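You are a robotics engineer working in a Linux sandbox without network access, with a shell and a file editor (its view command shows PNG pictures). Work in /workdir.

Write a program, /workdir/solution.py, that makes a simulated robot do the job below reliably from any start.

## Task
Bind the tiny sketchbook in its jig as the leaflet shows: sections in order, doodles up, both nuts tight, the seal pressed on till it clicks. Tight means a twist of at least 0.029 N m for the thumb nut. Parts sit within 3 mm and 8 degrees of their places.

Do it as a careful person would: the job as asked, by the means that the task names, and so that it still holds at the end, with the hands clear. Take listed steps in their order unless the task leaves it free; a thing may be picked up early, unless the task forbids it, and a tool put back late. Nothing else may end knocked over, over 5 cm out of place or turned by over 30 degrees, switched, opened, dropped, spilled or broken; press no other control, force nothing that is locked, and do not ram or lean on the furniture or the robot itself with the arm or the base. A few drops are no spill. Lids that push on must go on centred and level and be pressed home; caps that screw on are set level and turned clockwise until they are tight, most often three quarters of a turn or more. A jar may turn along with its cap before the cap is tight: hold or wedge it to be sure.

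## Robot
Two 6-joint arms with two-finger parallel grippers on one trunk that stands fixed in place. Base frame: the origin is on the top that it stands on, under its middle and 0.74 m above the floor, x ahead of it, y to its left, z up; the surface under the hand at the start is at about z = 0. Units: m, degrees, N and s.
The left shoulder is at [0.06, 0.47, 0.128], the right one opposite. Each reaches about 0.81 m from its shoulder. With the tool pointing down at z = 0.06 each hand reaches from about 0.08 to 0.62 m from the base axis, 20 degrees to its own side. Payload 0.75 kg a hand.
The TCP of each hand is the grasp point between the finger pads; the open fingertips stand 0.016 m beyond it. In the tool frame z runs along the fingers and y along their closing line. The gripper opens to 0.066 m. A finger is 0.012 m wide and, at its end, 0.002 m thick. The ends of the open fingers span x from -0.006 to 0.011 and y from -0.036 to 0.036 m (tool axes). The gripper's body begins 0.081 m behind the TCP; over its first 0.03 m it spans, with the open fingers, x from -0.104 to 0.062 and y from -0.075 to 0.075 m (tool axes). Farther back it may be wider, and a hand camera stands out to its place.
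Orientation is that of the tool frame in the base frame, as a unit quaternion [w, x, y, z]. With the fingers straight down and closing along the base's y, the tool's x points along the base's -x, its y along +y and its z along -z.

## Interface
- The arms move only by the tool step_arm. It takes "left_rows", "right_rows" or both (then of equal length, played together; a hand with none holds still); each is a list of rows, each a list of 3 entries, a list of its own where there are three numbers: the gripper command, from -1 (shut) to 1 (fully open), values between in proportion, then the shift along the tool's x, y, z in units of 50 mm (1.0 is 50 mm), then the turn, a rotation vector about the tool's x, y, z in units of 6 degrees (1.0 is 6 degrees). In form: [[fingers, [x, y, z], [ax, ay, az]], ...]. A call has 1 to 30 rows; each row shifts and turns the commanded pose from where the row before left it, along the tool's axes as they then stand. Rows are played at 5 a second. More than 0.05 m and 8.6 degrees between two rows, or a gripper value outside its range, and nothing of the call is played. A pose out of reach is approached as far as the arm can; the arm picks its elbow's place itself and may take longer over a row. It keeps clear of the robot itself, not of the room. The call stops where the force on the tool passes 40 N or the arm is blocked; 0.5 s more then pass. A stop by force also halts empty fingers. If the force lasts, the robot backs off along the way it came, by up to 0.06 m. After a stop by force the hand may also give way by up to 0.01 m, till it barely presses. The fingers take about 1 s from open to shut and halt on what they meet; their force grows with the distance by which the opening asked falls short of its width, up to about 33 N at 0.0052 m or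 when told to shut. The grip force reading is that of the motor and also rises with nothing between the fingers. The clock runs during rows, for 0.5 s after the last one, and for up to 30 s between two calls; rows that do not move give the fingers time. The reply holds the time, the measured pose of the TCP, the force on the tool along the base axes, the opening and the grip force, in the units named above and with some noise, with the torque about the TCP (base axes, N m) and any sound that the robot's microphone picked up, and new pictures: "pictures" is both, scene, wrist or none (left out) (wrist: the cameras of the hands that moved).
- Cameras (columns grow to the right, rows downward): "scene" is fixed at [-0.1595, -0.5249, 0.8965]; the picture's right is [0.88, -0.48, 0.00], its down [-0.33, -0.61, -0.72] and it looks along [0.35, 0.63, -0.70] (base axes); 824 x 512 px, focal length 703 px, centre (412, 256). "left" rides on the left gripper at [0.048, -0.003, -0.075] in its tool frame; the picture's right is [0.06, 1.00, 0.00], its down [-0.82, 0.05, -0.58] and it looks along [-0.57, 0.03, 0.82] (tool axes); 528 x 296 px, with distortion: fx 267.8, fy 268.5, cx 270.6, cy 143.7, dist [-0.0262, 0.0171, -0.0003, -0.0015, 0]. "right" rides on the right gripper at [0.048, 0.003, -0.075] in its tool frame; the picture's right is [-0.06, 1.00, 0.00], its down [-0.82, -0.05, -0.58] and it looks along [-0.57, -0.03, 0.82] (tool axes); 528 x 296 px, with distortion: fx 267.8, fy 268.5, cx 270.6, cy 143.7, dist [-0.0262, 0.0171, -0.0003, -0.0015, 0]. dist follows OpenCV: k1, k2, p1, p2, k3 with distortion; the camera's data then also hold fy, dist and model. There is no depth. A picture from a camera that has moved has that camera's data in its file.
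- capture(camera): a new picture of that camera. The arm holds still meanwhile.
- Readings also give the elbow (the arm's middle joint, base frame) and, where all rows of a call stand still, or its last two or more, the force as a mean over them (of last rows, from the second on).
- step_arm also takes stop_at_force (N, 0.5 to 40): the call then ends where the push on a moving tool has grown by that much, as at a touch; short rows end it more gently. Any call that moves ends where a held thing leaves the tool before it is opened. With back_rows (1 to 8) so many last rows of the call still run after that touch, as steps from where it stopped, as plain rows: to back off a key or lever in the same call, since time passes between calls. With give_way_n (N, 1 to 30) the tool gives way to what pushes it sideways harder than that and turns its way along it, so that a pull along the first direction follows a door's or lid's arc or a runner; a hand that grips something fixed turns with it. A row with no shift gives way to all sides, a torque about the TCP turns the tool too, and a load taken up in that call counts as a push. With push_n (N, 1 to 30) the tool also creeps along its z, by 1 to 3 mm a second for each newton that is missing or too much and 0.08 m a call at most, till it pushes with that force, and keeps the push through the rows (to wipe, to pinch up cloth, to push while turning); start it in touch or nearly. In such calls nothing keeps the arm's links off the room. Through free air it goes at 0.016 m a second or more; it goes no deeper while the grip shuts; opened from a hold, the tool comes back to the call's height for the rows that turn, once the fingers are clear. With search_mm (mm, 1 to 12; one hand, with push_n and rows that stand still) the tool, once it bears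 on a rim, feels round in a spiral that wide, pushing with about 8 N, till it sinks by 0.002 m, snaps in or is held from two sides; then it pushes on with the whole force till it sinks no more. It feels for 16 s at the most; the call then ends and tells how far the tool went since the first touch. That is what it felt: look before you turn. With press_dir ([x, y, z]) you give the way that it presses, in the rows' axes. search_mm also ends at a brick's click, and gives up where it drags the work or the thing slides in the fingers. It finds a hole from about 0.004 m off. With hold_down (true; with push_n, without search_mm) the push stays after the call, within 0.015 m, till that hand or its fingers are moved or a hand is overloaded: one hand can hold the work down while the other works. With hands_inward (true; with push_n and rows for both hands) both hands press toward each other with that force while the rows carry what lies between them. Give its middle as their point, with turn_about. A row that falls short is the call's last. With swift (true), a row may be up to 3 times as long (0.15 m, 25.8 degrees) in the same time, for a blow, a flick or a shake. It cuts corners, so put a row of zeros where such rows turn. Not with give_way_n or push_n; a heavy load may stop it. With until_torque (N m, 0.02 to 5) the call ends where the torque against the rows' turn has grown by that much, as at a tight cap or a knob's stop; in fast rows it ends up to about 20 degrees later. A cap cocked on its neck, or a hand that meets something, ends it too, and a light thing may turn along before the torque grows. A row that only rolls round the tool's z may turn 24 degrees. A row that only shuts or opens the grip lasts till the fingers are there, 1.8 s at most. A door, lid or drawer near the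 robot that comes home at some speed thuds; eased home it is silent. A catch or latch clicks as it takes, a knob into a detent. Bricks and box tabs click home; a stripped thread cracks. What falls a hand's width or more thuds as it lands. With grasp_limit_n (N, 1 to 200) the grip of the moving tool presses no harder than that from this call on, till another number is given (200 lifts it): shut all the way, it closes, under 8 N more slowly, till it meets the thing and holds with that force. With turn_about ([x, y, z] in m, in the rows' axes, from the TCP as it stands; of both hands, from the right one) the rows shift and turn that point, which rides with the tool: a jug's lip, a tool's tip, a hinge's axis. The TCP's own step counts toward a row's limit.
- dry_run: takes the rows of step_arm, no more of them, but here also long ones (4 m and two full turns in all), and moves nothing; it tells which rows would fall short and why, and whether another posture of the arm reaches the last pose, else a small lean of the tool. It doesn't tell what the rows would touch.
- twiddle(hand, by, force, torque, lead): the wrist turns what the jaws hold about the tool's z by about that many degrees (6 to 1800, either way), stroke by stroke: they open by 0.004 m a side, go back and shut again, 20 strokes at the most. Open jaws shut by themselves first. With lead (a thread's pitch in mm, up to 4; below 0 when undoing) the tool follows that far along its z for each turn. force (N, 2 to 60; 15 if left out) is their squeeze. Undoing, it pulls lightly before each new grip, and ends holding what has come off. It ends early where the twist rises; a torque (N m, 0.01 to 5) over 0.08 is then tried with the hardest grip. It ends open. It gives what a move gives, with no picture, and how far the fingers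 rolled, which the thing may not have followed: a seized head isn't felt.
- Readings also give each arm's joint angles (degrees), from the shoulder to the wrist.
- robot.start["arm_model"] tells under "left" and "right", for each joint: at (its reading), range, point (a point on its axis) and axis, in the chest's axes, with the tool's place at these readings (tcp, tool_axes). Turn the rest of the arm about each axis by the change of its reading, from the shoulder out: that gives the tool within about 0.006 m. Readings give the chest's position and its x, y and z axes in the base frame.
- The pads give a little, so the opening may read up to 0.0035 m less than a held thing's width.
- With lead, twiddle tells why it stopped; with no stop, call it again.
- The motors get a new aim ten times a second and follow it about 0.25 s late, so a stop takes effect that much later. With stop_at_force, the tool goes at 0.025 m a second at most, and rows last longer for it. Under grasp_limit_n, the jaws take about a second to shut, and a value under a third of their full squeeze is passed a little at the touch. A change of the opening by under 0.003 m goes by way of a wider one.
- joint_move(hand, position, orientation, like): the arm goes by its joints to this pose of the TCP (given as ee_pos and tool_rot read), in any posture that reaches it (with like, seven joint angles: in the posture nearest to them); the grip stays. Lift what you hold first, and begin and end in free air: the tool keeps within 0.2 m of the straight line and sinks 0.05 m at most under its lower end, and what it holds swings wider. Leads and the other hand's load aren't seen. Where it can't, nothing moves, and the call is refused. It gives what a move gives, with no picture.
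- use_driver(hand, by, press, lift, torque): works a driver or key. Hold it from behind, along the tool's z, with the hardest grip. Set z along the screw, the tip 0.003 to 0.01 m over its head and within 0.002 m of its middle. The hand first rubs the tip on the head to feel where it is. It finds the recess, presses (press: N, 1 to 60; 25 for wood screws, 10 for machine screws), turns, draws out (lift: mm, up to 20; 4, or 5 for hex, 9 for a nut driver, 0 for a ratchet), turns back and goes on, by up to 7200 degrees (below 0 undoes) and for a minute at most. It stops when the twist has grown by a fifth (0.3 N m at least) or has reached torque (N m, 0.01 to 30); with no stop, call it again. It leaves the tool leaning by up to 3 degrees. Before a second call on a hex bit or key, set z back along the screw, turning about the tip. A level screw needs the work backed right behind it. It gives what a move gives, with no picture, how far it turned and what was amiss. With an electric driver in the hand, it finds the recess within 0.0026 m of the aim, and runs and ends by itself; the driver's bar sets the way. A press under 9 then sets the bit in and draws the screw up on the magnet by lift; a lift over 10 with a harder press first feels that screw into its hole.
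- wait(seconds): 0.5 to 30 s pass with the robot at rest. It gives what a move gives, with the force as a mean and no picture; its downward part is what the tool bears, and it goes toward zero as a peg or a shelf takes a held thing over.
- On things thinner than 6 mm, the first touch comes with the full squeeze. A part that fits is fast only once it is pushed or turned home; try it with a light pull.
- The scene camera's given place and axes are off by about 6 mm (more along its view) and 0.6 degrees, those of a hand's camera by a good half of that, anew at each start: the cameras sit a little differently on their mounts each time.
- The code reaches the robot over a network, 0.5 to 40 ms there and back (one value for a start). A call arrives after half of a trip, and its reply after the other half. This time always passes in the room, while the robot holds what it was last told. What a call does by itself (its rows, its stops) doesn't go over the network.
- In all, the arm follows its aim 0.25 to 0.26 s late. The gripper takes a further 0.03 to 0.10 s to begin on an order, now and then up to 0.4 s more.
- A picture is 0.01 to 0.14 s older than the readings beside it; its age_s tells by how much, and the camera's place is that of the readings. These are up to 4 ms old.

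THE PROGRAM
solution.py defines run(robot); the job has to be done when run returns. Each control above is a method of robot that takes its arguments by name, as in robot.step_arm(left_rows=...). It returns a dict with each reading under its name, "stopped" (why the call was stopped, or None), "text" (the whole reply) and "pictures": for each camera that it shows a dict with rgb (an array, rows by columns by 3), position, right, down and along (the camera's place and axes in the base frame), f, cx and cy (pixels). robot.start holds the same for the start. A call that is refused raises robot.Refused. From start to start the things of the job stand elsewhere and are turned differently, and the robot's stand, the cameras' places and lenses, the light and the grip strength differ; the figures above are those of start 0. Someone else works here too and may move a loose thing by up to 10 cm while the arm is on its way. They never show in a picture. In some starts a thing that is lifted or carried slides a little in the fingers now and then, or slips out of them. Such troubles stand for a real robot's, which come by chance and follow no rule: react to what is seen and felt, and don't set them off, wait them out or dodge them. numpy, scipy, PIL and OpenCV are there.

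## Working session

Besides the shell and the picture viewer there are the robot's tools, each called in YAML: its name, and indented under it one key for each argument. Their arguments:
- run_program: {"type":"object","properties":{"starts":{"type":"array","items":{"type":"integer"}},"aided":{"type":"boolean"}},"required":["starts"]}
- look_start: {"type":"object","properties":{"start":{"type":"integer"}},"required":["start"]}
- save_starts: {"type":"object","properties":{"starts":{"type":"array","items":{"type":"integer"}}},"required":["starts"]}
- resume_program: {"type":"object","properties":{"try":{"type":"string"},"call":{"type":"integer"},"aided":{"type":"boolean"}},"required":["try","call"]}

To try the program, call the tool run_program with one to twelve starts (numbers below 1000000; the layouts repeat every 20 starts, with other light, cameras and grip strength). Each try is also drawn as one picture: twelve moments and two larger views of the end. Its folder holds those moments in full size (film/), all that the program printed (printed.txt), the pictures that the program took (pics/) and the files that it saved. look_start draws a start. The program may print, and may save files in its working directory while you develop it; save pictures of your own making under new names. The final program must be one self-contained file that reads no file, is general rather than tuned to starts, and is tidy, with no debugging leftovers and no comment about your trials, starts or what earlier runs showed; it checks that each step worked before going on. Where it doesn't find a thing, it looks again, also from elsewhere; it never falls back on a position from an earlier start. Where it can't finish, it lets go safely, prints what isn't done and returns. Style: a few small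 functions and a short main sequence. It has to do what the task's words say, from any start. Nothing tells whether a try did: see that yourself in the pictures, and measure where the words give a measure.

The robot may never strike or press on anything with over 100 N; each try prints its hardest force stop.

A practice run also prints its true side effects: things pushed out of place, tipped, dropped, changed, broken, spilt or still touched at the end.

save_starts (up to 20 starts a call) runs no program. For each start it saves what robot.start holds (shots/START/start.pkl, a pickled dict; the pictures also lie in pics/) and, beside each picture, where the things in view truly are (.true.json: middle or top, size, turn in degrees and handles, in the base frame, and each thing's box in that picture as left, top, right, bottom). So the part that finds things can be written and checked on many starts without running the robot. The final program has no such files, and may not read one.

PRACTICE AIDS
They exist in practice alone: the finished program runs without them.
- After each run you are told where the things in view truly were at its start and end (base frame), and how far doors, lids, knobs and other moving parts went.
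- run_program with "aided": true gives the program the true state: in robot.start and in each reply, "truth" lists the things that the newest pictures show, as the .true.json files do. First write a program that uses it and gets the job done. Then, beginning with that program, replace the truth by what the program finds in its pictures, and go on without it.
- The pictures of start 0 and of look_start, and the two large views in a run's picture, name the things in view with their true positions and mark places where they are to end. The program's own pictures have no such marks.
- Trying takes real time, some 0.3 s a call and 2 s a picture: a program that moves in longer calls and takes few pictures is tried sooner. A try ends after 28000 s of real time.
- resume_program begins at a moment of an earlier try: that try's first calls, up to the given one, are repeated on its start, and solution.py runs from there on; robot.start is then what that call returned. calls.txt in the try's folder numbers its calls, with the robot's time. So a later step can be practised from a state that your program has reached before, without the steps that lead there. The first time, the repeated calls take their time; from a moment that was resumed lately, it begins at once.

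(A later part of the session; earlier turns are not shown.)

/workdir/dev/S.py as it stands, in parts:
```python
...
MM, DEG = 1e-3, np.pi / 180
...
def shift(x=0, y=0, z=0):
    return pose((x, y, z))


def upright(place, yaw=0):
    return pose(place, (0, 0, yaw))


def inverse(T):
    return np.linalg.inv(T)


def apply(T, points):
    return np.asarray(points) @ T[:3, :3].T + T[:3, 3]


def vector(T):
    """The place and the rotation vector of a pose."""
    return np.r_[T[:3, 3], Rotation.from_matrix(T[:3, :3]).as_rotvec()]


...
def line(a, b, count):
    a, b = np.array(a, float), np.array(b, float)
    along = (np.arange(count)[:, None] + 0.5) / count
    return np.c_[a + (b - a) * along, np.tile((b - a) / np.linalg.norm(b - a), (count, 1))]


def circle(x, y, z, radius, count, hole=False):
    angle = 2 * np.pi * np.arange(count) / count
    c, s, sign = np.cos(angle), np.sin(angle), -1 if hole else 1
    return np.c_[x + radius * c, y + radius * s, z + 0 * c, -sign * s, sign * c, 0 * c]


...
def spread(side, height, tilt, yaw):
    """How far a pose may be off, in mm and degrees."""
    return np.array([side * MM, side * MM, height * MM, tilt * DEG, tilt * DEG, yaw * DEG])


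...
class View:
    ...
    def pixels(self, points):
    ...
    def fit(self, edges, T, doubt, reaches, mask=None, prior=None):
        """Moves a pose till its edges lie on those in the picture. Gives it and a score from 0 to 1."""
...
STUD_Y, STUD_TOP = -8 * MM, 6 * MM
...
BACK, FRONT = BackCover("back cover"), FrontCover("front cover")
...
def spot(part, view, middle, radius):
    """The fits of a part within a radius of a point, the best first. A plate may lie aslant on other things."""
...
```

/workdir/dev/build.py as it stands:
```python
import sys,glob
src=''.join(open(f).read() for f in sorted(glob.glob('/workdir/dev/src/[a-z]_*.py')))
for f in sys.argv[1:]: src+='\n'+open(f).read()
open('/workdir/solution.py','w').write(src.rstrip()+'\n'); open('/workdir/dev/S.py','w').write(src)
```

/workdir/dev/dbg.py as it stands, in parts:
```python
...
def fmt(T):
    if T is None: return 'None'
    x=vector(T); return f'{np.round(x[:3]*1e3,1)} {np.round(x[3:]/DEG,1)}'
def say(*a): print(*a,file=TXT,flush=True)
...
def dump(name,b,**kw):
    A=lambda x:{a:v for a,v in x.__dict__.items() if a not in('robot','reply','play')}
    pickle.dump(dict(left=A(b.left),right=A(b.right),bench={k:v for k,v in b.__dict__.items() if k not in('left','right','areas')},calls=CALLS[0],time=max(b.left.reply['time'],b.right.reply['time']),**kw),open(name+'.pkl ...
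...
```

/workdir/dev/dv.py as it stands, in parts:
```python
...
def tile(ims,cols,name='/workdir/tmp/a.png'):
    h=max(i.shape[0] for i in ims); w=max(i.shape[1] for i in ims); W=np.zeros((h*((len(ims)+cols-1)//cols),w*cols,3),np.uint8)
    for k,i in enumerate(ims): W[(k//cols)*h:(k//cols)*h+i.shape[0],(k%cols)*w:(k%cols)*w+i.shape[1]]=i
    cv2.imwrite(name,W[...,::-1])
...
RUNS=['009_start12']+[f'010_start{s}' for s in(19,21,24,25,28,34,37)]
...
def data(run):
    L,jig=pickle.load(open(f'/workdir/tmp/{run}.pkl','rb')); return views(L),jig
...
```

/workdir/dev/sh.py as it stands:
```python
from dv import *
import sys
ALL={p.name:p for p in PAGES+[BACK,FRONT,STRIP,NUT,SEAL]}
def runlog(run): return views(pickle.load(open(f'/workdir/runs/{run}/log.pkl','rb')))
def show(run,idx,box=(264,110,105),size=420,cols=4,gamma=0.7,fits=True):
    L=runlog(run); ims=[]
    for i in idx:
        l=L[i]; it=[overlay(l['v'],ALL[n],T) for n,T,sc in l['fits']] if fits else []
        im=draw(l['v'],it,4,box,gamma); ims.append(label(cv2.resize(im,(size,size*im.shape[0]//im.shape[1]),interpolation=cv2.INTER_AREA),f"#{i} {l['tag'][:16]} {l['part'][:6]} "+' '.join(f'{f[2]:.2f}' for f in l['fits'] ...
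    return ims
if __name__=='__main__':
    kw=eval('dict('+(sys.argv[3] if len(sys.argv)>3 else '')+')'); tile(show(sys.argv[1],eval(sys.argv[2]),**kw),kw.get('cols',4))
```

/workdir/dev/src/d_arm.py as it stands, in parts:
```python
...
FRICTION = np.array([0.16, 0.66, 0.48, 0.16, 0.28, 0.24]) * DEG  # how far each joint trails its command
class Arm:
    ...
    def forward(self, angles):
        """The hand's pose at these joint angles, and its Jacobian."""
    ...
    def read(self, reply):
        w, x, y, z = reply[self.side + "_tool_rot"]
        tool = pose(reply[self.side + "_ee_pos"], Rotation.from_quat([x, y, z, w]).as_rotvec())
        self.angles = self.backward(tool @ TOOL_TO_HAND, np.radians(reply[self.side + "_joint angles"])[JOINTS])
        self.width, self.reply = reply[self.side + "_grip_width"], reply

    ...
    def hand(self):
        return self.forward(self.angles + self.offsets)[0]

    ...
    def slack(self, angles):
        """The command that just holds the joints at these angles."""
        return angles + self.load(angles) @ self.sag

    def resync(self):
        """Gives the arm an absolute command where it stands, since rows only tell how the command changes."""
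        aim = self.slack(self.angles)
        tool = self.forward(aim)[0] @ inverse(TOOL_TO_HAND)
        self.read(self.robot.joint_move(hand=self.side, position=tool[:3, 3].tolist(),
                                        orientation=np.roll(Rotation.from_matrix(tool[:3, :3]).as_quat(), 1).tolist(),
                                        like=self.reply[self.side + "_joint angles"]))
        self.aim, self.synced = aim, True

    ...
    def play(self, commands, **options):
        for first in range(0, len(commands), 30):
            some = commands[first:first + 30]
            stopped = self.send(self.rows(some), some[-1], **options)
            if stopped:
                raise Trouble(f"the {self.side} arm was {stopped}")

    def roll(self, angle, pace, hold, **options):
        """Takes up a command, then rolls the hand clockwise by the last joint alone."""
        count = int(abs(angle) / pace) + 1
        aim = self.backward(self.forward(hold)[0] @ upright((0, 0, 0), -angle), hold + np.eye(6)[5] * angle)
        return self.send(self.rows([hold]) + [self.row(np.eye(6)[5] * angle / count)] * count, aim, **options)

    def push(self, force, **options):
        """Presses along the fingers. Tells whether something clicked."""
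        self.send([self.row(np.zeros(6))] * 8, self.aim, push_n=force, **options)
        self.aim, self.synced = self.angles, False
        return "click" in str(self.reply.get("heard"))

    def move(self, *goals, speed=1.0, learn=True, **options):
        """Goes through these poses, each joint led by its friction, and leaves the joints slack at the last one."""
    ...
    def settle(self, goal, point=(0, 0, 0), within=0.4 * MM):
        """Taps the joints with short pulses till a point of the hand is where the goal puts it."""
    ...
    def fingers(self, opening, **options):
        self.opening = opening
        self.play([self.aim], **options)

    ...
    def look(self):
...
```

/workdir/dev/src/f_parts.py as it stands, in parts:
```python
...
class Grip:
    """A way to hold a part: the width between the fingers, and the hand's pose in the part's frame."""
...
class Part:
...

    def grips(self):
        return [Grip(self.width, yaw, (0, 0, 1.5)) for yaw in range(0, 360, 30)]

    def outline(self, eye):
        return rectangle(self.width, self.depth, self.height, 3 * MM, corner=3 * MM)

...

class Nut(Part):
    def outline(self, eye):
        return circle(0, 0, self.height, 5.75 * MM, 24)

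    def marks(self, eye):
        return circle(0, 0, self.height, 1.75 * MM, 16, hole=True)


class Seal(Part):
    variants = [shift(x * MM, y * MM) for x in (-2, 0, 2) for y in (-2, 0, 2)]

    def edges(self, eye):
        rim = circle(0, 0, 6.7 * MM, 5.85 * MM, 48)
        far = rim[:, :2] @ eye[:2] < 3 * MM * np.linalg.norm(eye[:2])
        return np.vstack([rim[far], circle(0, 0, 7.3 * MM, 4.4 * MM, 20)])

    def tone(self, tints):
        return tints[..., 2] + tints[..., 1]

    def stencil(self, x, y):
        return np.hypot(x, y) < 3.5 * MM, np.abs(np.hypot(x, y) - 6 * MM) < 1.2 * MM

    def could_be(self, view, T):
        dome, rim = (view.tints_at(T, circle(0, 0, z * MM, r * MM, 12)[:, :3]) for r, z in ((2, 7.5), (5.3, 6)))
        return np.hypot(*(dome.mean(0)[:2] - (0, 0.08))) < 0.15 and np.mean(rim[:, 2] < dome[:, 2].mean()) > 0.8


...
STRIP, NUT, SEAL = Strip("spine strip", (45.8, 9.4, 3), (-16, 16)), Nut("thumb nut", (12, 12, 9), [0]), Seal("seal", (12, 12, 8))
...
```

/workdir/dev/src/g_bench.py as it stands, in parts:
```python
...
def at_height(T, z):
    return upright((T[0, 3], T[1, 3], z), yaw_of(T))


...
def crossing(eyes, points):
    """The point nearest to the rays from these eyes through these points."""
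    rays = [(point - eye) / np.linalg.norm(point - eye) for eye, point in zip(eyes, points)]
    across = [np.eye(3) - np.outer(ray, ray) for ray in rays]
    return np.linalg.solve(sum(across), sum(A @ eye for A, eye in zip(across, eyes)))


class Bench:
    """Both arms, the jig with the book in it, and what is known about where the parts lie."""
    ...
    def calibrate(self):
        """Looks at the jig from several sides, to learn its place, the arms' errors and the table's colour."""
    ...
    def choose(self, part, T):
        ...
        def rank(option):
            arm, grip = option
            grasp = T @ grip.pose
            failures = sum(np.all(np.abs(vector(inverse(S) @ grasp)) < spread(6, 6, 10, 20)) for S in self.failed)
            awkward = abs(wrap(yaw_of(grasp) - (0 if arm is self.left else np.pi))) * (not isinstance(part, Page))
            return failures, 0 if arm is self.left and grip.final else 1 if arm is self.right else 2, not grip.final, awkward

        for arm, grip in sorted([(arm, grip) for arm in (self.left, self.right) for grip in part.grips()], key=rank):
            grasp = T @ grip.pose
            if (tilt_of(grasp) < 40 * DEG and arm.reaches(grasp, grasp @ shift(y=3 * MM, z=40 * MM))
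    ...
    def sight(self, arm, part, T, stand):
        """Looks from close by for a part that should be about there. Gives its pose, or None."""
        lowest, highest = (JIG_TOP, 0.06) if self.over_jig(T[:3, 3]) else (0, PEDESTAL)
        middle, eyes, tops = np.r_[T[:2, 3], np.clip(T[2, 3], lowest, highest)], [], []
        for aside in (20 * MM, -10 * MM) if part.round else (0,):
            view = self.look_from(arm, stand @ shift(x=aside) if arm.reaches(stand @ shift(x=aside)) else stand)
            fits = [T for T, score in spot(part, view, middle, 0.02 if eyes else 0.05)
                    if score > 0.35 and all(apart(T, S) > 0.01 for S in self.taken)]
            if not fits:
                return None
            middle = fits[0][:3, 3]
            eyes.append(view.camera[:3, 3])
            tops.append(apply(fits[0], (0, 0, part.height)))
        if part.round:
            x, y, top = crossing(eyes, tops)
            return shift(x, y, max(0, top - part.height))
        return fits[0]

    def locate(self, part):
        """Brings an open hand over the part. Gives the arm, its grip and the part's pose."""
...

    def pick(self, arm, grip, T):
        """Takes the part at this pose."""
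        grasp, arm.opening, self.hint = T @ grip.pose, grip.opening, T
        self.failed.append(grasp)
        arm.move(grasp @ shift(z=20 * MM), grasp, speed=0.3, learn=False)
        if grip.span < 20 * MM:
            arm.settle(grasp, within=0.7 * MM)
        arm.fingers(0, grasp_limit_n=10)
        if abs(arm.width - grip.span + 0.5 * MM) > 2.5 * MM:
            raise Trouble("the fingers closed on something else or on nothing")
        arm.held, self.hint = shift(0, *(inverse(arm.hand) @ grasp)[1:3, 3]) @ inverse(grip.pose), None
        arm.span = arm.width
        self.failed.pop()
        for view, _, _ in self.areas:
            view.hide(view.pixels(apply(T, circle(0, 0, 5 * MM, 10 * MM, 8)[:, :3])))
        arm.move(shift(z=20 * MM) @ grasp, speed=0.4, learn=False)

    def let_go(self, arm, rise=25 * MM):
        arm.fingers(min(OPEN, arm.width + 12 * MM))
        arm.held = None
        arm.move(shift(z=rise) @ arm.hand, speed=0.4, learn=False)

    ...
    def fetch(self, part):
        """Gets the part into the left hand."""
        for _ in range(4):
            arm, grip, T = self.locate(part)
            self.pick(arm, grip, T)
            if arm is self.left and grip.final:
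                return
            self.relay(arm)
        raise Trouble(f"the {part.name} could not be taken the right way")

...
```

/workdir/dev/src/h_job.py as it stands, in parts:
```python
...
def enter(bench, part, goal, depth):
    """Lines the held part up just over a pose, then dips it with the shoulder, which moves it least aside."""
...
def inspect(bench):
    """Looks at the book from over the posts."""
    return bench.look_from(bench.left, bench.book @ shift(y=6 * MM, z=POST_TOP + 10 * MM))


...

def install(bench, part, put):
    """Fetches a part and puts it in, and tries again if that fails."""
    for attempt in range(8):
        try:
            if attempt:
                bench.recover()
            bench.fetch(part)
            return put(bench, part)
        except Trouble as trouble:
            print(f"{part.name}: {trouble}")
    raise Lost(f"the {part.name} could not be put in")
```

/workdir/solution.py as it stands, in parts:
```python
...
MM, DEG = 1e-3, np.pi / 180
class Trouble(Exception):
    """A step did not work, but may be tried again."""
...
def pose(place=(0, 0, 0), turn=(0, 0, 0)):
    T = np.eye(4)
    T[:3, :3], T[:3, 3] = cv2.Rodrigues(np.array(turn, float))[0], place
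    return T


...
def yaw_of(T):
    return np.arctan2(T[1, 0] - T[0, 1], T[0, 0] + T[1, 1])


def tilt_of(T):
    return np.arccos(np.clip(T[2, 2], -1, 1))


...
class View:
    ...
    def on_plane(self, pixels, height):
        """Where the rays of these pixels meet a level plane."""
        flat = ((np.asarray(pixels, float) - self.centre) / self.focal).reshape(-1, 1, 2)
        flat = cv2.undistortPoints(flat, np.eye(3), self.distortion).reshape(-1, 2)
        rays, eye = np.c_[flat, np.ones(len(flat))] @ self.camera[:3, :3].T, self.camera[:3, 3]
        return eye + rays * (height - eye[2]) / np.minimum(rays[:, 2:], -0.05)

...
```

View /workdir/tmp/a.png

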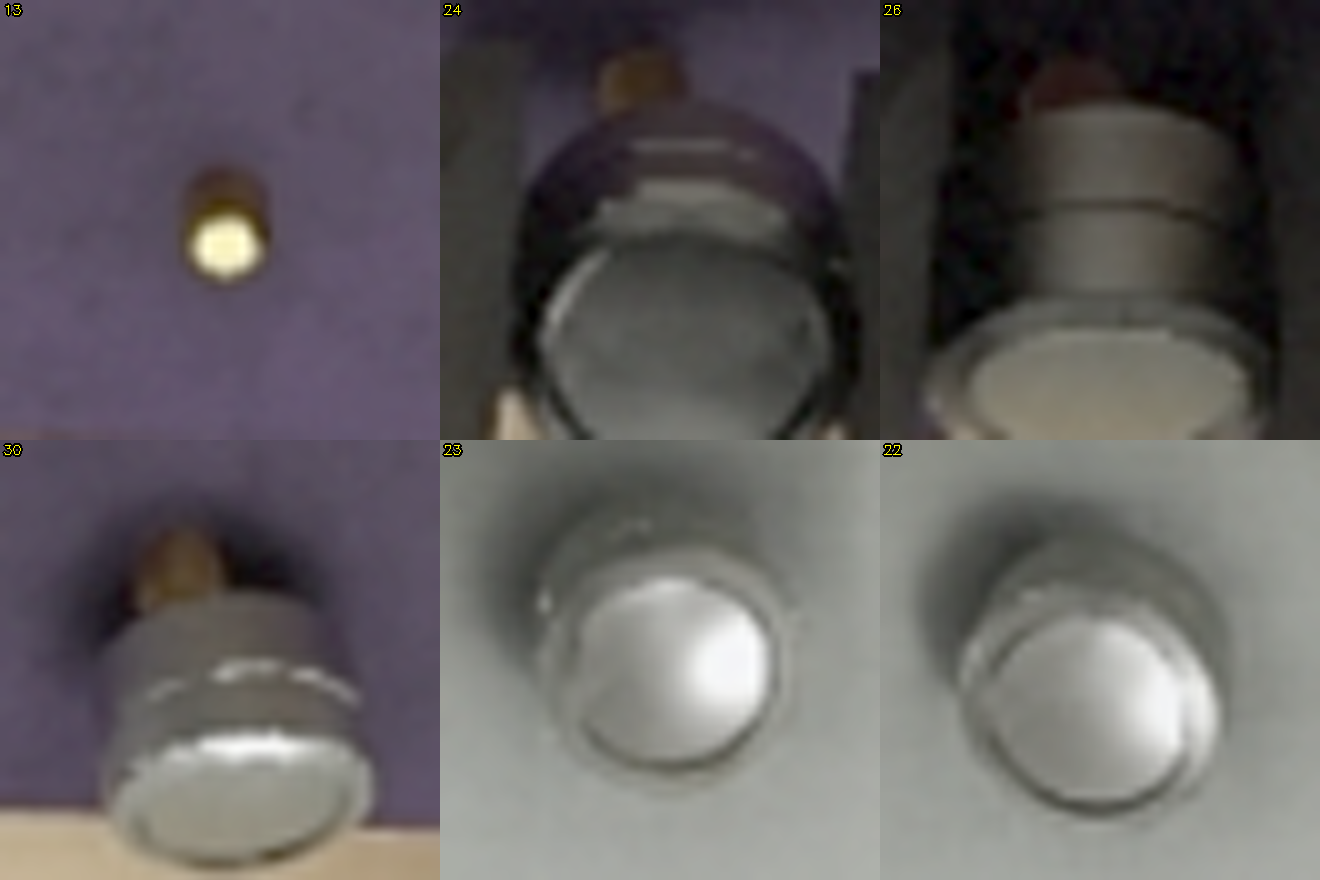

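```bash
cd /workdir/dev; cat > /workdir/tmp/z.py <<'E'
import sys; sys.path.insert(0,'/workdir/dev')
from sh import *
ims=[]
def crop(v,c,r=14,g=0.6):
    c=np.clip(c,r,[528-r,296-r])
    im=(255*(v.rgb/255)**g).astype(np.uint8)[c[1]-r:c[1]+r,c[0]-r:c[0]+r]
    return cv2.resize(im,(200,200),interpolation=cv2.INTER_CUBIC)
def models(eye):
    top=circle(0,0,STUD_TOP,1.5*MM,16)
    flank=line((1.5*MM,0,2.5*MM),(1.5*MM,0,STUD_TOP),4)
    post=np.vstack([flank,flank*[-1,1,1,1,-1,-1],circle(0,0,STUD_TOP,1.5*MM,16)[1:8]])
    T=upright((0,0,0),np.arctan2(eye[1],eye[0])+np.pi/2)
    sil=np.c_[apply(T,post[:,:3]),post[:,3:]@T[:3,:3].T]
    foot=circle(0,0,2*MM,1.5*MM,16)[9:]; foot=np.c_[apply(T,foot[:,:3]),foot[:,3:]@T[:3,:3].T]
    return top,sil,np.vstack([sil,foot])
def one(v,T,name):
    S0=T@shift(y=STUD_Y); out=[]
    eye=apply(inverse(S0),v.camera[:3,3])
    top,sil,full=models(eye)
    gold=np.clip(-v.tints[...,1]+0.5,0,1).astype(np.float32)
    for e,m in((top,None),(sil,None),(full,None),(full,gold)):
        S,sc=v.fit(e,S0,spread(2,0.01,0.01,0.01),(4,2.5,1.5),m)
        out.append(f'{np.round(vector(inverse(S0)@S)[:2]/MM,2)} {sc:.2f}')
    print(name,np.round(eye/MM),*out)
    ims.append(crop(v,v.pixels(apply(S0,[(0,0,0.004)]))[0].astype(int)))
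for run in RUNS:
    L,jig=data(run)
    for l in L:
        if 'v' in l and 'front' in str(l['tag']):
            v=l['v']; t=[t for t in (l.get('t') or l.get('truth') or []) if 'front' in t['name']]
            if not t: continue
            f=spot(FRONT,v,np.array(t[0]['centre'])*[1,1,0]+[0,0,0.015],0.03)
            if f and f[0][1]>0.5: one(v,f[0][0],run)
for run in('014_start0','014_start1'):
    for i,l in enumerate(runlog(run)):
        if 'front' in l['part'] and l['fits'] and ('check' in l['tag'] or 'sight' in l['tag']) and l['fits'][0][2]>0.5 and len(ims)<24: one(l['v'],l['fits'][0][1],f'{run}#{i}')
tile(ims,8)
E
python /workdir/tmp/z.py
```

```text
014_start0#51 [ -3.  54. 118.] [ 0.02 -0.05] 0.63 [-0.1   0.43] 0.25 [-0.07  0.57] 0.42 [-0.03 -0.28] 0.41
014_start0#54 [ -7.  61. 108.] [0.14 0.22] 0.43 [-0.05  0.61] 0.54 [-0.01  0.65] 0.60 [-0.05 -0.43] 0.55
014_start1#49 [  3.  59. 119.] [-0.2  -0.11] 0.40 [0.15 0.21] 0.29 [-0.02  0.28] 0.51 [ 0.04 -0.65] 0.39
014_start1#50 [  1.  59. 120.] [-0.01 -0.03] 1.00 [-0.17  0.37] 0.43 [-0.21  0.14] 0.48 [ 0.25 -0.14] 0.26
014_start1#51 [ 35.  47. 121.] [-0.27  0.01] 0.40 [0.41 0.22] 0.43 [0.33 0.3 ] 0.49 [-0.24 -0.32] 0.83
014_start1#52 [  1.  62. 123.] [0.19 0.03] 0.19 [0.26 0.51] 0.27 [0.16 0.51] 0.47 [-0.14 -0.08] 0.42
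014_start1#55 [ -2.  64. 123.] [0.01 0.04] 1.00 [0.25 0.51] 0.29 [0.17 0.66] 0.39 [-0.12 -0.38] 0.76
014_start1#58 [ 10.  61. 125.] [-0.  0.] 1.00 [0.3  0.37] 0.29 [0.17 0.62] 0.55 [-0.14 -0.36] 0.84
014_start1#61 [ -1.  62. 123.] [ 0.17 -0.03] 0.23 [-0.21  0.44] 0.54 [-0.07  0.55] 0.57 [-0.02 -0.36] 0.57
014_start1#64 [ -0.  64. 123.] [ 0.02 -0.15] 0.85 [-0.03  0.46] 0.78 [0.01 0.44] 0.87 [ 0.02 -0.46] 0.88
014_start1#67 [ -1.  62. 123.] [-0.33  0.08] 0.29 [0.3  0.56] 0.29 [0.14 0.65] 0.68 [ 0.18 -0.42] 0.67
```

View /workdir/tmp/a.png

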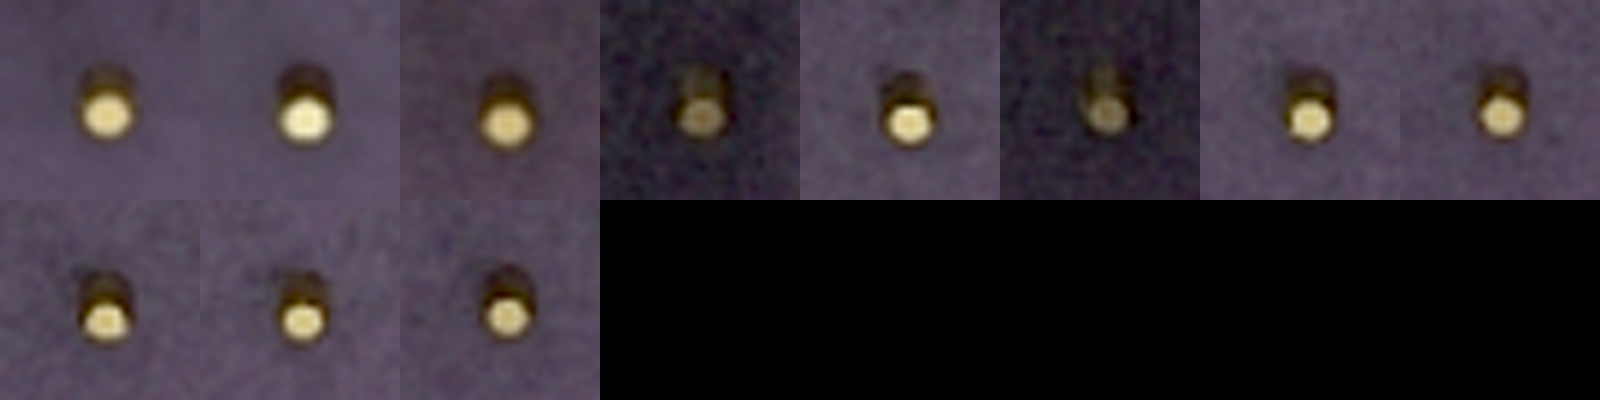

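```bash
cd /workdir/dev; cp -r src src_bak2; python - <<'E'
import re
def sub(f,a,b,n=1):
    s=open(f).read(); assert s.count(a)>=1,(f,a); open(f,'w').write(s.replace(a,b) if n==0 else s.replace(a,b,n))
sub('src/d_arm.py','hold + np.eye(6)[5] * angle)','hold - np.eye(6)[5] * angle)')
sub('src/f_parts.py','''    def grips(self):
        return [Grip(self.width, yaw, (0, 0, 1.5)) for yaw in range(0, 360, 30)]
''','''    def grips(self):
        """In the middle of the pads to pass it on, and on the hand's axis to put it in."""
        return [Grip(self.width, yaw, (0, 0, 2), back, final=final)
                for back, final in ((4, False), (self.back, True)) for yaw in range(0, 360, 30)]
''')
sub('src/f_parts.py','''class Nut(Part):
''','''class Nut(Part):
    back = 0

''')
sub('src/f_parts.py','''class Seal(Part):
    variants =''','''class Seal(Part):
    back = 2
    variants =''')
sub('src/g_bench.py','''            return failures, 0 if arm is self.left and grip.final else 1 if arm is self.right else 2, not grip.final, awkward

        for arm, grip in sorted([(arm, grip) for arm in (self.left, self.right) for grip in part.grips()], key=rank):
''','''            order = 0 if arm is self.left and grip.final else 1 if arm is self.right else 2
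            return failures, order, grip.final == part.round, awkward

        grips = [grip for grip in part.grips() if not (part.round and grip.final and T[2, 3] > 0)]
        for arm, grip in sorted([(arm, grip) for arm in (self.left, self.right) for grip in grips], key=rank):
''')
sub('src/g_bench.py','''            x, y, top = crossing(eyes, tops)
            return shift(x, y, max(0, top - part.height))
''','''            top = crossing(eyes, tops)
            if top[2] < part.height + 3.5 * MM:
                top = np.r_[view.on_plane(view.pixels(top), part.height)[0, :2], part.height]
            return shift(*(top - (0, 0, part.height)))
''')
sub('src/g_bench.py','''    def pick(self, arm, grip, T):
        """Takes the part at this pose."""
        grasp, arm.opening, self.hint = T @ grip.pose, grip.opening, T
        self.failed.append(grasp)
        arm.move(grasp @ shift(z=20 * MM), grasp, speed=0.3, learn=False)
''','''    def pick(self, arm, part, grip, T):
        """Takes the part at this pose. How high a round part sits in the fingers is felt from the table."""
        grasp, arm.opening, self.hint = T @ grip.pose, grip.opening, T
        self.failed.append(grasp)
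        if part.round and grip.final:
            arm.move(grasp @ shift(z=20 * MM), at_height(grasp, -3 * MM), speed=0.2, learn=False)
            grasp = shift(z=arm.hand[2, 3]) @ grasp
            arm.move(grasp, speed=0.2, learn=False)
        else:
            arm.move(grasp @ shift(z=20 * MM), grasp, speed=0.3, learn=False)
''')
sub('src/g_bench.py','self.pick(arm, grip, T)','self.pick(arm, part, grip, T)')
sub('src/g_bench.py','''        arm.span = arm.width
''','''        arm.held, arm.span = shift(*arm.held[:3, 3]) if part.round else arm.held, arm.width
''')
sub('src/h_job.py','''def install(''','''def dip(bench, part, tip, depth):
    """Lowers a round part over the tip of a pin. Where it only bears on the tip, it is tried a little aside."""
    arm = bench.left
    for x, y in ((0, 0), (0, 0.9), (0, -0.9), (0.9, 0), (-0.9, 0)):
        enter(bench, part, tip @ shift(x * MM, y * MM), depth)
        if (inverse(tip) @ arm.hand @ arm.held)[2, 3] < -1.5 * MM:
            return
    raise Trouble(f"the {part.name} does not go on")


def turn_nut(arm, post, angle):
    """Takes the nut anew and turns it clockwise, bearing lightly on it. Tells whether its twist ended the stroke."""
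    arm.play([arm.slack(arm.angles)])
    arm.fingers(20 * MM)
    stand = lambda: upright(post[:3, 3], yaw_of(arm.hand))
    if not arm.synced or tilt_of(arm.hand) > 1.5 * DEG:
        arm.move(stand(), speed=0.2, learn=False)
    arm.roll(min(0, arm.angles[5] + 165 * DEG - angle), 23 * DEG, arm.slack(arm.angles))
    arm.settle(stand(), within=0.5 * MM)
    arm.fingers(0, grasp_limit_n=15)
    if abs(arm.width - NUT.width + MM) > 1.5 * MM:
        raise Trouble("the fingers did not close on the nut")
    return "torque" in arm.roll(angle, 12 * DEG, arm.leaning(), until_torque=0.035)


def find_stud(bench, level):
    """The tip of the stud on a front cover that lies this high over the bed."""
    view, tip = inspect(bench), bench.book @ shift(0, STUD_Y, level + STUD_TOP)
    fits = [view.fit(circle(0, 0, 0, 1.3 * MM, 16), tip @ shift(x * MM, y * MM), spread(2, 0.01, 0.01, 0.01), (3, 2, 1.5),
                     view.tints[..., 2]) for x in (-1, 0, 1) for y in (-1.5, 0, 1.5)]
    return max(fits, key=lambda fit: fit[1])


def install(''')
sub('src/d_arm.py','''    def resync(self):''','''    def leaning(self):
        """The command that holds the arm where it is and lets it follow what it holds downward."""
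        down = -np.sign(self.forward(self.angles)[1][2, 1]) * np.eye(6)[1]
        return self.slack(self.angles) + 1.2 * FRICTION * down

    def resync(self):''')
E
cat > x6.py <<'E'
def truth(L,name='nut'):
    return [(np.round(np.array(t['centre'])*1e3).astype(int).tolist(),int(t['yaw']),t['tilt'],t['foot_top_z']) for t in L.reply.get('truth',[]) if name in t['name'] and t['centre'][2]>0.035]
def go(robot):
    b=Bench(robot); L=b.left; b.calibrate()
    install(b,FRONT,lay_cover)
    stud,sc=find_stud(b,0); say('STUD',fmt(stud),sc,truth(L,'front'))
    b.fetch(SEAL)
    def pic():
        v=L.look(); say('T',truth(L,'seal'),truth(L,'front')[:1]); return v
    for x,y in ((0,0),(0,0.7),(0,-0.7),(0.7,0),(-0.7,0),(0,1.4),(0,-1.4),(1.4,0),(0,0)):
        enter(b,SEAL,stud@shift(x*MM,y*MM),4*MM)
        say('DIP',x,y,fmt(inverse(stud)@L.hand@L.held),L.reply['left_wrist_force']); pic()
    dump('seal',b,stud=stud)
    L.fingers(0,grasp_limit_n=200)
    for f in (4,8,12,16,20,25):
        r=L.push(f); say('PUSH',f,r,fmt(inverse(stud)@L.hand@L.held),L.reply.get('left_mean force'),L.reply.get('heard'),L.reply['stopped']); pic()
        if r: break
    L.play([L.slack(L.angles)]); b.let_go(L); inspect(b); pic()
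E
python build.py dbg.py x6.py; python -c "import ast;ast.parse(open('/workdir/solution.py').read())"
```

```text
(no output)
```

run_program:
  starts: [0,3,5,6]
  aided: true

```text
start 0: the program ran to its end; ended at 360 s after 199 calls; force stops 0; side effects: none; picture: runs/021_start0/film.png
truly, at the start (base frame, m): back cover middle [0.174, 0.239, 0.013], turned -176.0 degrees; page section middle [0.355, 0.429, 0.016], turned -86.0 degrees; page section middle [0.247, -0.146, 0.016], turned -95.0 degrees; page section middle [0.266, 0.501, 0.016], turned -86.0 degrees; page section middle [0.253, -0.068, 0.016], turned -95.0 degrees; page section middle [0.361, 0.351, 0.016], turned -86.0 degrees; page section middle [0.277, 0.345, 0.016], turned -86.0 degrees; page section middle [0.259, 0.01, 0.016], turned -95.0 degrees; front cover middle [0.343, 0.003, 0.018], turned -95.0 degrees; spine strip middle [0.331, -0.152, 0.017], turned -95.0 degrees; thumb nut middle [0.413, -0.021, 0.017], turned -95.0 degrees; thumb nut middle [0.409, -0.08, 0.017], turned -95.0 degrees; round seal middle [0.404, -0.14, 0.016], turned -95.0 degrees; yellow t-shirt middle [0.311, -0.379, 0.037], its own corners (two of the hem, then the upper outer ends) [[0.23, -0.334, 0.002], [0.398, -0.31, 0.012], [0.376, -0.364, 0.001], [0.276, -0.38, 0.001]], the middle of its top edge [0.398, -0.439, 0.006], 19% lying open; binding parts board middle [0.345, 0.428, 0.008], turned -86.0 degrees; binding jig middle [0.31, 0.2, 0.02], turned -90.0 degrees
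truly, at the end (base frame, m): back cover middle [0.174, 0.239, 0.013], turned -176.0 degrees; page section middle [0.355, 0.429, 0.016], turned -86.0 degrees; page section middle [0.247, -0.146, 0.016], turned -95.0 degrees; page section middle [0.266, 0.501, 0.016], turned -86.0 degrees; page section middle [0.253, -0.068, 0.016], turned -95.0 degrees; page section middle [0.277, 0.345, 0.016], turned -86.0 degrees; page section middle [0.259, 0.01, 0.016], turned -95.0 degrees; front cover middle [0.311, 0.2, 0.039], turned -90.0 degrees; spine strip middle [0.331, -0.152, 0.017], turned -95.0 degrees; thumb nut middle [0.413, -0.021, 0.017], turned -95.0 degrees; round seal middle [0.311, 0.192, 0.042], turned 131.0 degrees; binding jig middle [0.31, 0.2, 0.02], turned -90.0 degrees; yellow t-shirt middle [0.311, -0.379, 0.037], its own corners (two of the hem, then the upper outer ends) [[0.23, -0.334, 0.002], [0.398, -0.31, 0.012], [0.376, -0.364, 0.001], [0.276, -0.38, 0.001]], the middle of its top edge [0.398, -0.439, 0.006], 19% lying open; binding parts board middle [0.327, -0.074, 0.008], turned -95.0 degrees; binding parts board middle [0.345, 0.428, 0.008], turned -86.0 degrees; binding leaflet middle [0.62, 0.204, 0.133], turned -92.0 degrees

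start 3: the program ran to its end; ended at 258 s after 116 calls; force stops 0; side effects: bind seal is still touched; picture: runs/021_start3/film.png
truly, at the start (base frame, m): back cover middle [0.266, 0.486, 0.03], turned 136.0 degrees; page section middle [0.373, 0.417, 0.016], turned -80.0 degrees; page section middle [0.255, -0.168, 0.016], turned -94.0 degrees; page section middle [0.277, 0.48, 0.016], turned -80.0 degrees; page section middle [0.26, -0.09, 0.016], turned -94.0 degrees; page section middle [0.386, 0.34, 0.016], turned -80.0 degrees; page section middle [0.303, 0.326, 0.016], turned -80.0 degrees; page section middle [0.266, -0.013, 0.016], turned -94.0 degrees; front cover middle [0.349, -0.018, 0.018], turned -94.0 degrees; spine strip middle [0.339, -0.174, 0.017], turned -94.0 degrees; thumb nut middle [0.42, -0.041, 0.017], turned -94.0 degrees; thumb nut middle [0.416, -0.101, 0.017], turned -94.0 degrees; round seal middle [0.412, -0.161, 0.016], turned -94.0 degrees; yellow t-shirt middle [0.311, -0.429, 0.037], its own corners (two of the hem, then the upper outer ends) [[0.23, -0.384, 0.002], [0.398, -0.36, 0.012], [0.376, -0.414, 0.001], [0.276, -0.43, 0.001]], the middle of its top edge [0.398, -0.489, 0.006], 19% lying open; binding parts board middle [0.363, 0.415, 0.008], turned -80.0 degrees; binding jig middle [0.31, 0.15, 0.02], turned -90.0 degrees
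truly, at the end (base frame, m): back cover middle [0.266, 0.486, 0.03], turned 136.0 degrees; page section middle [0.373, 0.417, 0.016], turned -80.0 degrees; page section middle [0.255, -0.168, 0.016], turned -94.0 degrees; page section middle [0.277, 0.48, 0.016], turned -80.0 degrees; page section middle [0.26, -0.09, 0.016], turned -94.0 degrees; page section middle [0.386, 0.34, 0.016], turned -80.0 degrees; page section middle [0.303, 0.326, 0.016], turned -80.0 degrees; page section middle [0.266, -0.013, 0.016], turned -94.0 degrees; front cover middle [0.31, 0.15, 0.039], turned -90.0 degrees; spine strip middle [0.339, -0.174, 0.017], turned -94.0 degrees; thumb nut middle [0.42, -0.041, 0.017], turned -94.0 degrees; round seal middle [0.31, 0.14, 0.056], turned 130.0 degrees; binding jig middle [0.31, 0.15, 0.02], turned -90.0 degrees; binding parts board middle [0.334, -0.095, 0.008], turned -94.0 degrees; yellow t-shirt middle [0.311, -0.429, 0.037], its own corners (two of the hem, then the upper outer ends) [[0.23, -0.384, 0.002], [0.398, -0.36, 0.012], [0.376, -0.414, 0.001], [0.276, -0.43, 0.001]], the middle of its top edge [0.398, -0.489, 0.006], 19% lying open; binding parts board middle [0.363, 0.415, 0.008], turned -80.0 degrees
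END Trouble('the seal has shifted in the fingers')

start 5: the program ran to its end; ended at 382 s after 225 calls; force stops 0; side effects: none; picture: runs/021_start5/film.png
truly, at the start (base frame, m): back cover middle [0.474, 0.218, 0.013], turned -96.0 degrees; page section middle [0.332, 0.479, 0.016], turned -90.0 degrees; page section middle [0.294, -0.184, 0.016], turned -74.0 degrees; page section middle [0.248, 0.558, 0.016], turned -90.0 degrees; page section middle [0.273, -0.109, 0.016], turned -74.0 degrees; page section middle [0.332, 0.401, 0.016], turned -90.0 degrees; page section middle [0.248, 0.402, 0.016], turned -90.0 degrees; page section middle [0.251, -0.034, 0.016], turned -74.0 degrees; front cover middle [0.332, -0.011, 0.018], turned -74.0 degrees; spine strip middle [0.375, -0.161, 0.017], turned -74.0 degrees; thumb nut middle [0.406, -0.008, 0.017], turned -74.0 degrees; thumb nut middle [0.423, -0.066, 0.017], turned -74.0 degrees; round seal middle [0.439, -0.124, 0.016], turned -74.0 degrees; yellow t-shirt middle [0.311, -0.379, 0.037], its own corners (two of the hem, then the upper outer ends) [[0.23, -0.334, 0.002], [0.398, -0.31, 0.012], [0.376, -0.364, 0.001], [0.276, -0.38, 0.001]], the middle of its top edge [0.398, -0.439, 0.006], 19% lying open; binding jig middle [0.31, 0.2, 0.02], turned -90.0 degrees; binding parts board middle [0.322, 0.479, 0.008], turned -90.0 degrees
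truly, at the end (base frame, m): back cover middle [0.474, 0.218, 0.013], turned -96.0 degrees; page section middle [0.332, 0.479, 0.016], turned -90.0 degrees; page section middle [0.294, -0.184, 0.016], turned -74.0 degrees; page section middle [0.248, 0.558, 0.016], turned -90.0 degrees; page section middle [0.273, -0.109, 0.016], turned -74.0 degrees; page section middle [0.332, 0.401, 0.016], turned -90.0 degrees; page section middle [0.248, 0.402, 0.016], turned -90.0 degrees; page section middle [0.251, -0.034, 0.016], turned -74.0 degrees; front cover middle [0.315, 0.2, 0.041], turned -89.0 degrees; spine strip middle [0.375, -0.161, 0.017], turned -74.0 degrees; thumb nut middle [0.406, -0.008, 0.017], turned -74.0 degrees; thumb nut middle [0.423, -0.066, 0.017], turned -74.0 degrees; round seal middle [0.315, 0.192, 0.044], turned 155.0 degrees; binding jig middle [0.31, 0.2, 0.02], turned -90.0 degrees; yellow t-shirt middle [0.311, -0.379, 0.037], its own corners (two of the hem, then the upper outer ends) [[0.23, -0.334, 0.002], [0.398, -0.31, 0.012], [0.376, -0.364, 0.001], [0.276, -0.38, 0.001]], the middle of its top edge [0.398, -0.439, 0.006], 19% lying open; binding parts board middle [0.344, -0.089, 0.008], turned -74.0 degrees

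start 6: the program ran to its end; ended at 429 s after 244 calls; force stops 0; side effects: none; picture: runs/021_start6/film.png
truly, at the start (base frame, m): back cover middle [0.177, 0.131, 0.013], turned -3.0 degrees; page section middle [0.334, 0.409, 0.016], turned -91.0 degrees; page section middle [0.311, -0.195, 0.016], turned -85.0 degrees; page section middle [0.251, 0.489, 0.016], turned -91.0 degrees; page section middle [0.304, -0.117, 0.016], turned -85.0 degrees; page section middle [0.332, 0.331, 0.016], turned -91.0 degrees; page section middle [0.248, 0.333, 0.016], turned -91.0 degrees; page section middle [0.297, -0.04, 0.016], turned -85.0 degrees; front cover middle [0.381, -0.032, 0.018], turned -85.0 degrees; spine strip middle [0.395, -0.187, 0.017], turned -85.0 degrees; thumb nut middle [0.454, -0.043, 0.017], turned -85.0 degrees; thumb nut middle [0.459, -0.103, 0.017], turned -85.0 degrees; round seal middle [0.465, -0.163, 0.016], turned -85.0 degrees; binding parts board middle [0.378, -0.111, 0.008], turned -85.0 degrees; binding parts board middle [0.324, 0.409, 0.008], turned -91.0 degrees; binding jig middle [0.31, 0.15, 0.02], turned -90.0 degrees
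truly, at the end (base frame, m): back cover middle [0.177, 0.131, 0.013], turned -3.0 degrees; page section middle [0.334, 0.409, 0.016], turned -91.0 degrees; page section middle [0.311, -0.195, 0.016], turned -85.0 degrees; page section middle [0.251, 0.489, 0.016], turned -91.0 degrees; page section middle [0.304, -0.117, 0.016], turned -85.0 degrees; page section middle [0.332, 0.331, 0.016], turned -91.0 degrees; page section middle [0.248, 0.333, 0.016], turned -91.0 degrees; page section middle [0.297, -0.04, 0.016], turned -85.0 degrees; front cover middle [0.31, 0.17, 0.042], turned -89.0 degrees; thumb nut middle [0.454, -0.043, 0.017], turned -85.0 degrees; thumb nut middle [0.459, -0.103, 0.017], turned -85.0 degrees; round seal middle [0.314, 0.137, 0.04], turned 143.0 degrees; binding jig middle [0.31, 0.15, 0.02], turned -90.0 degrees; binding parts board middle [0.378, -0.111, 0.008], turned -85.0 degrees; yellow t-shirt middle [0.311, -0.429, 0.037], its own corners (two of the hem, then the upper outer ends) [[0.23, -0.384, 0.002], [0.398, -0.359, 0.012], [0.376, -0.414, 0.001], [0.276, -0.429, 0.001]], the middle of its top edge [0.398, -0.489, 0.006], 19% lying open; binding parts board middle [0.324, 0.409, 0.008], turned -91.0 degrees
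```

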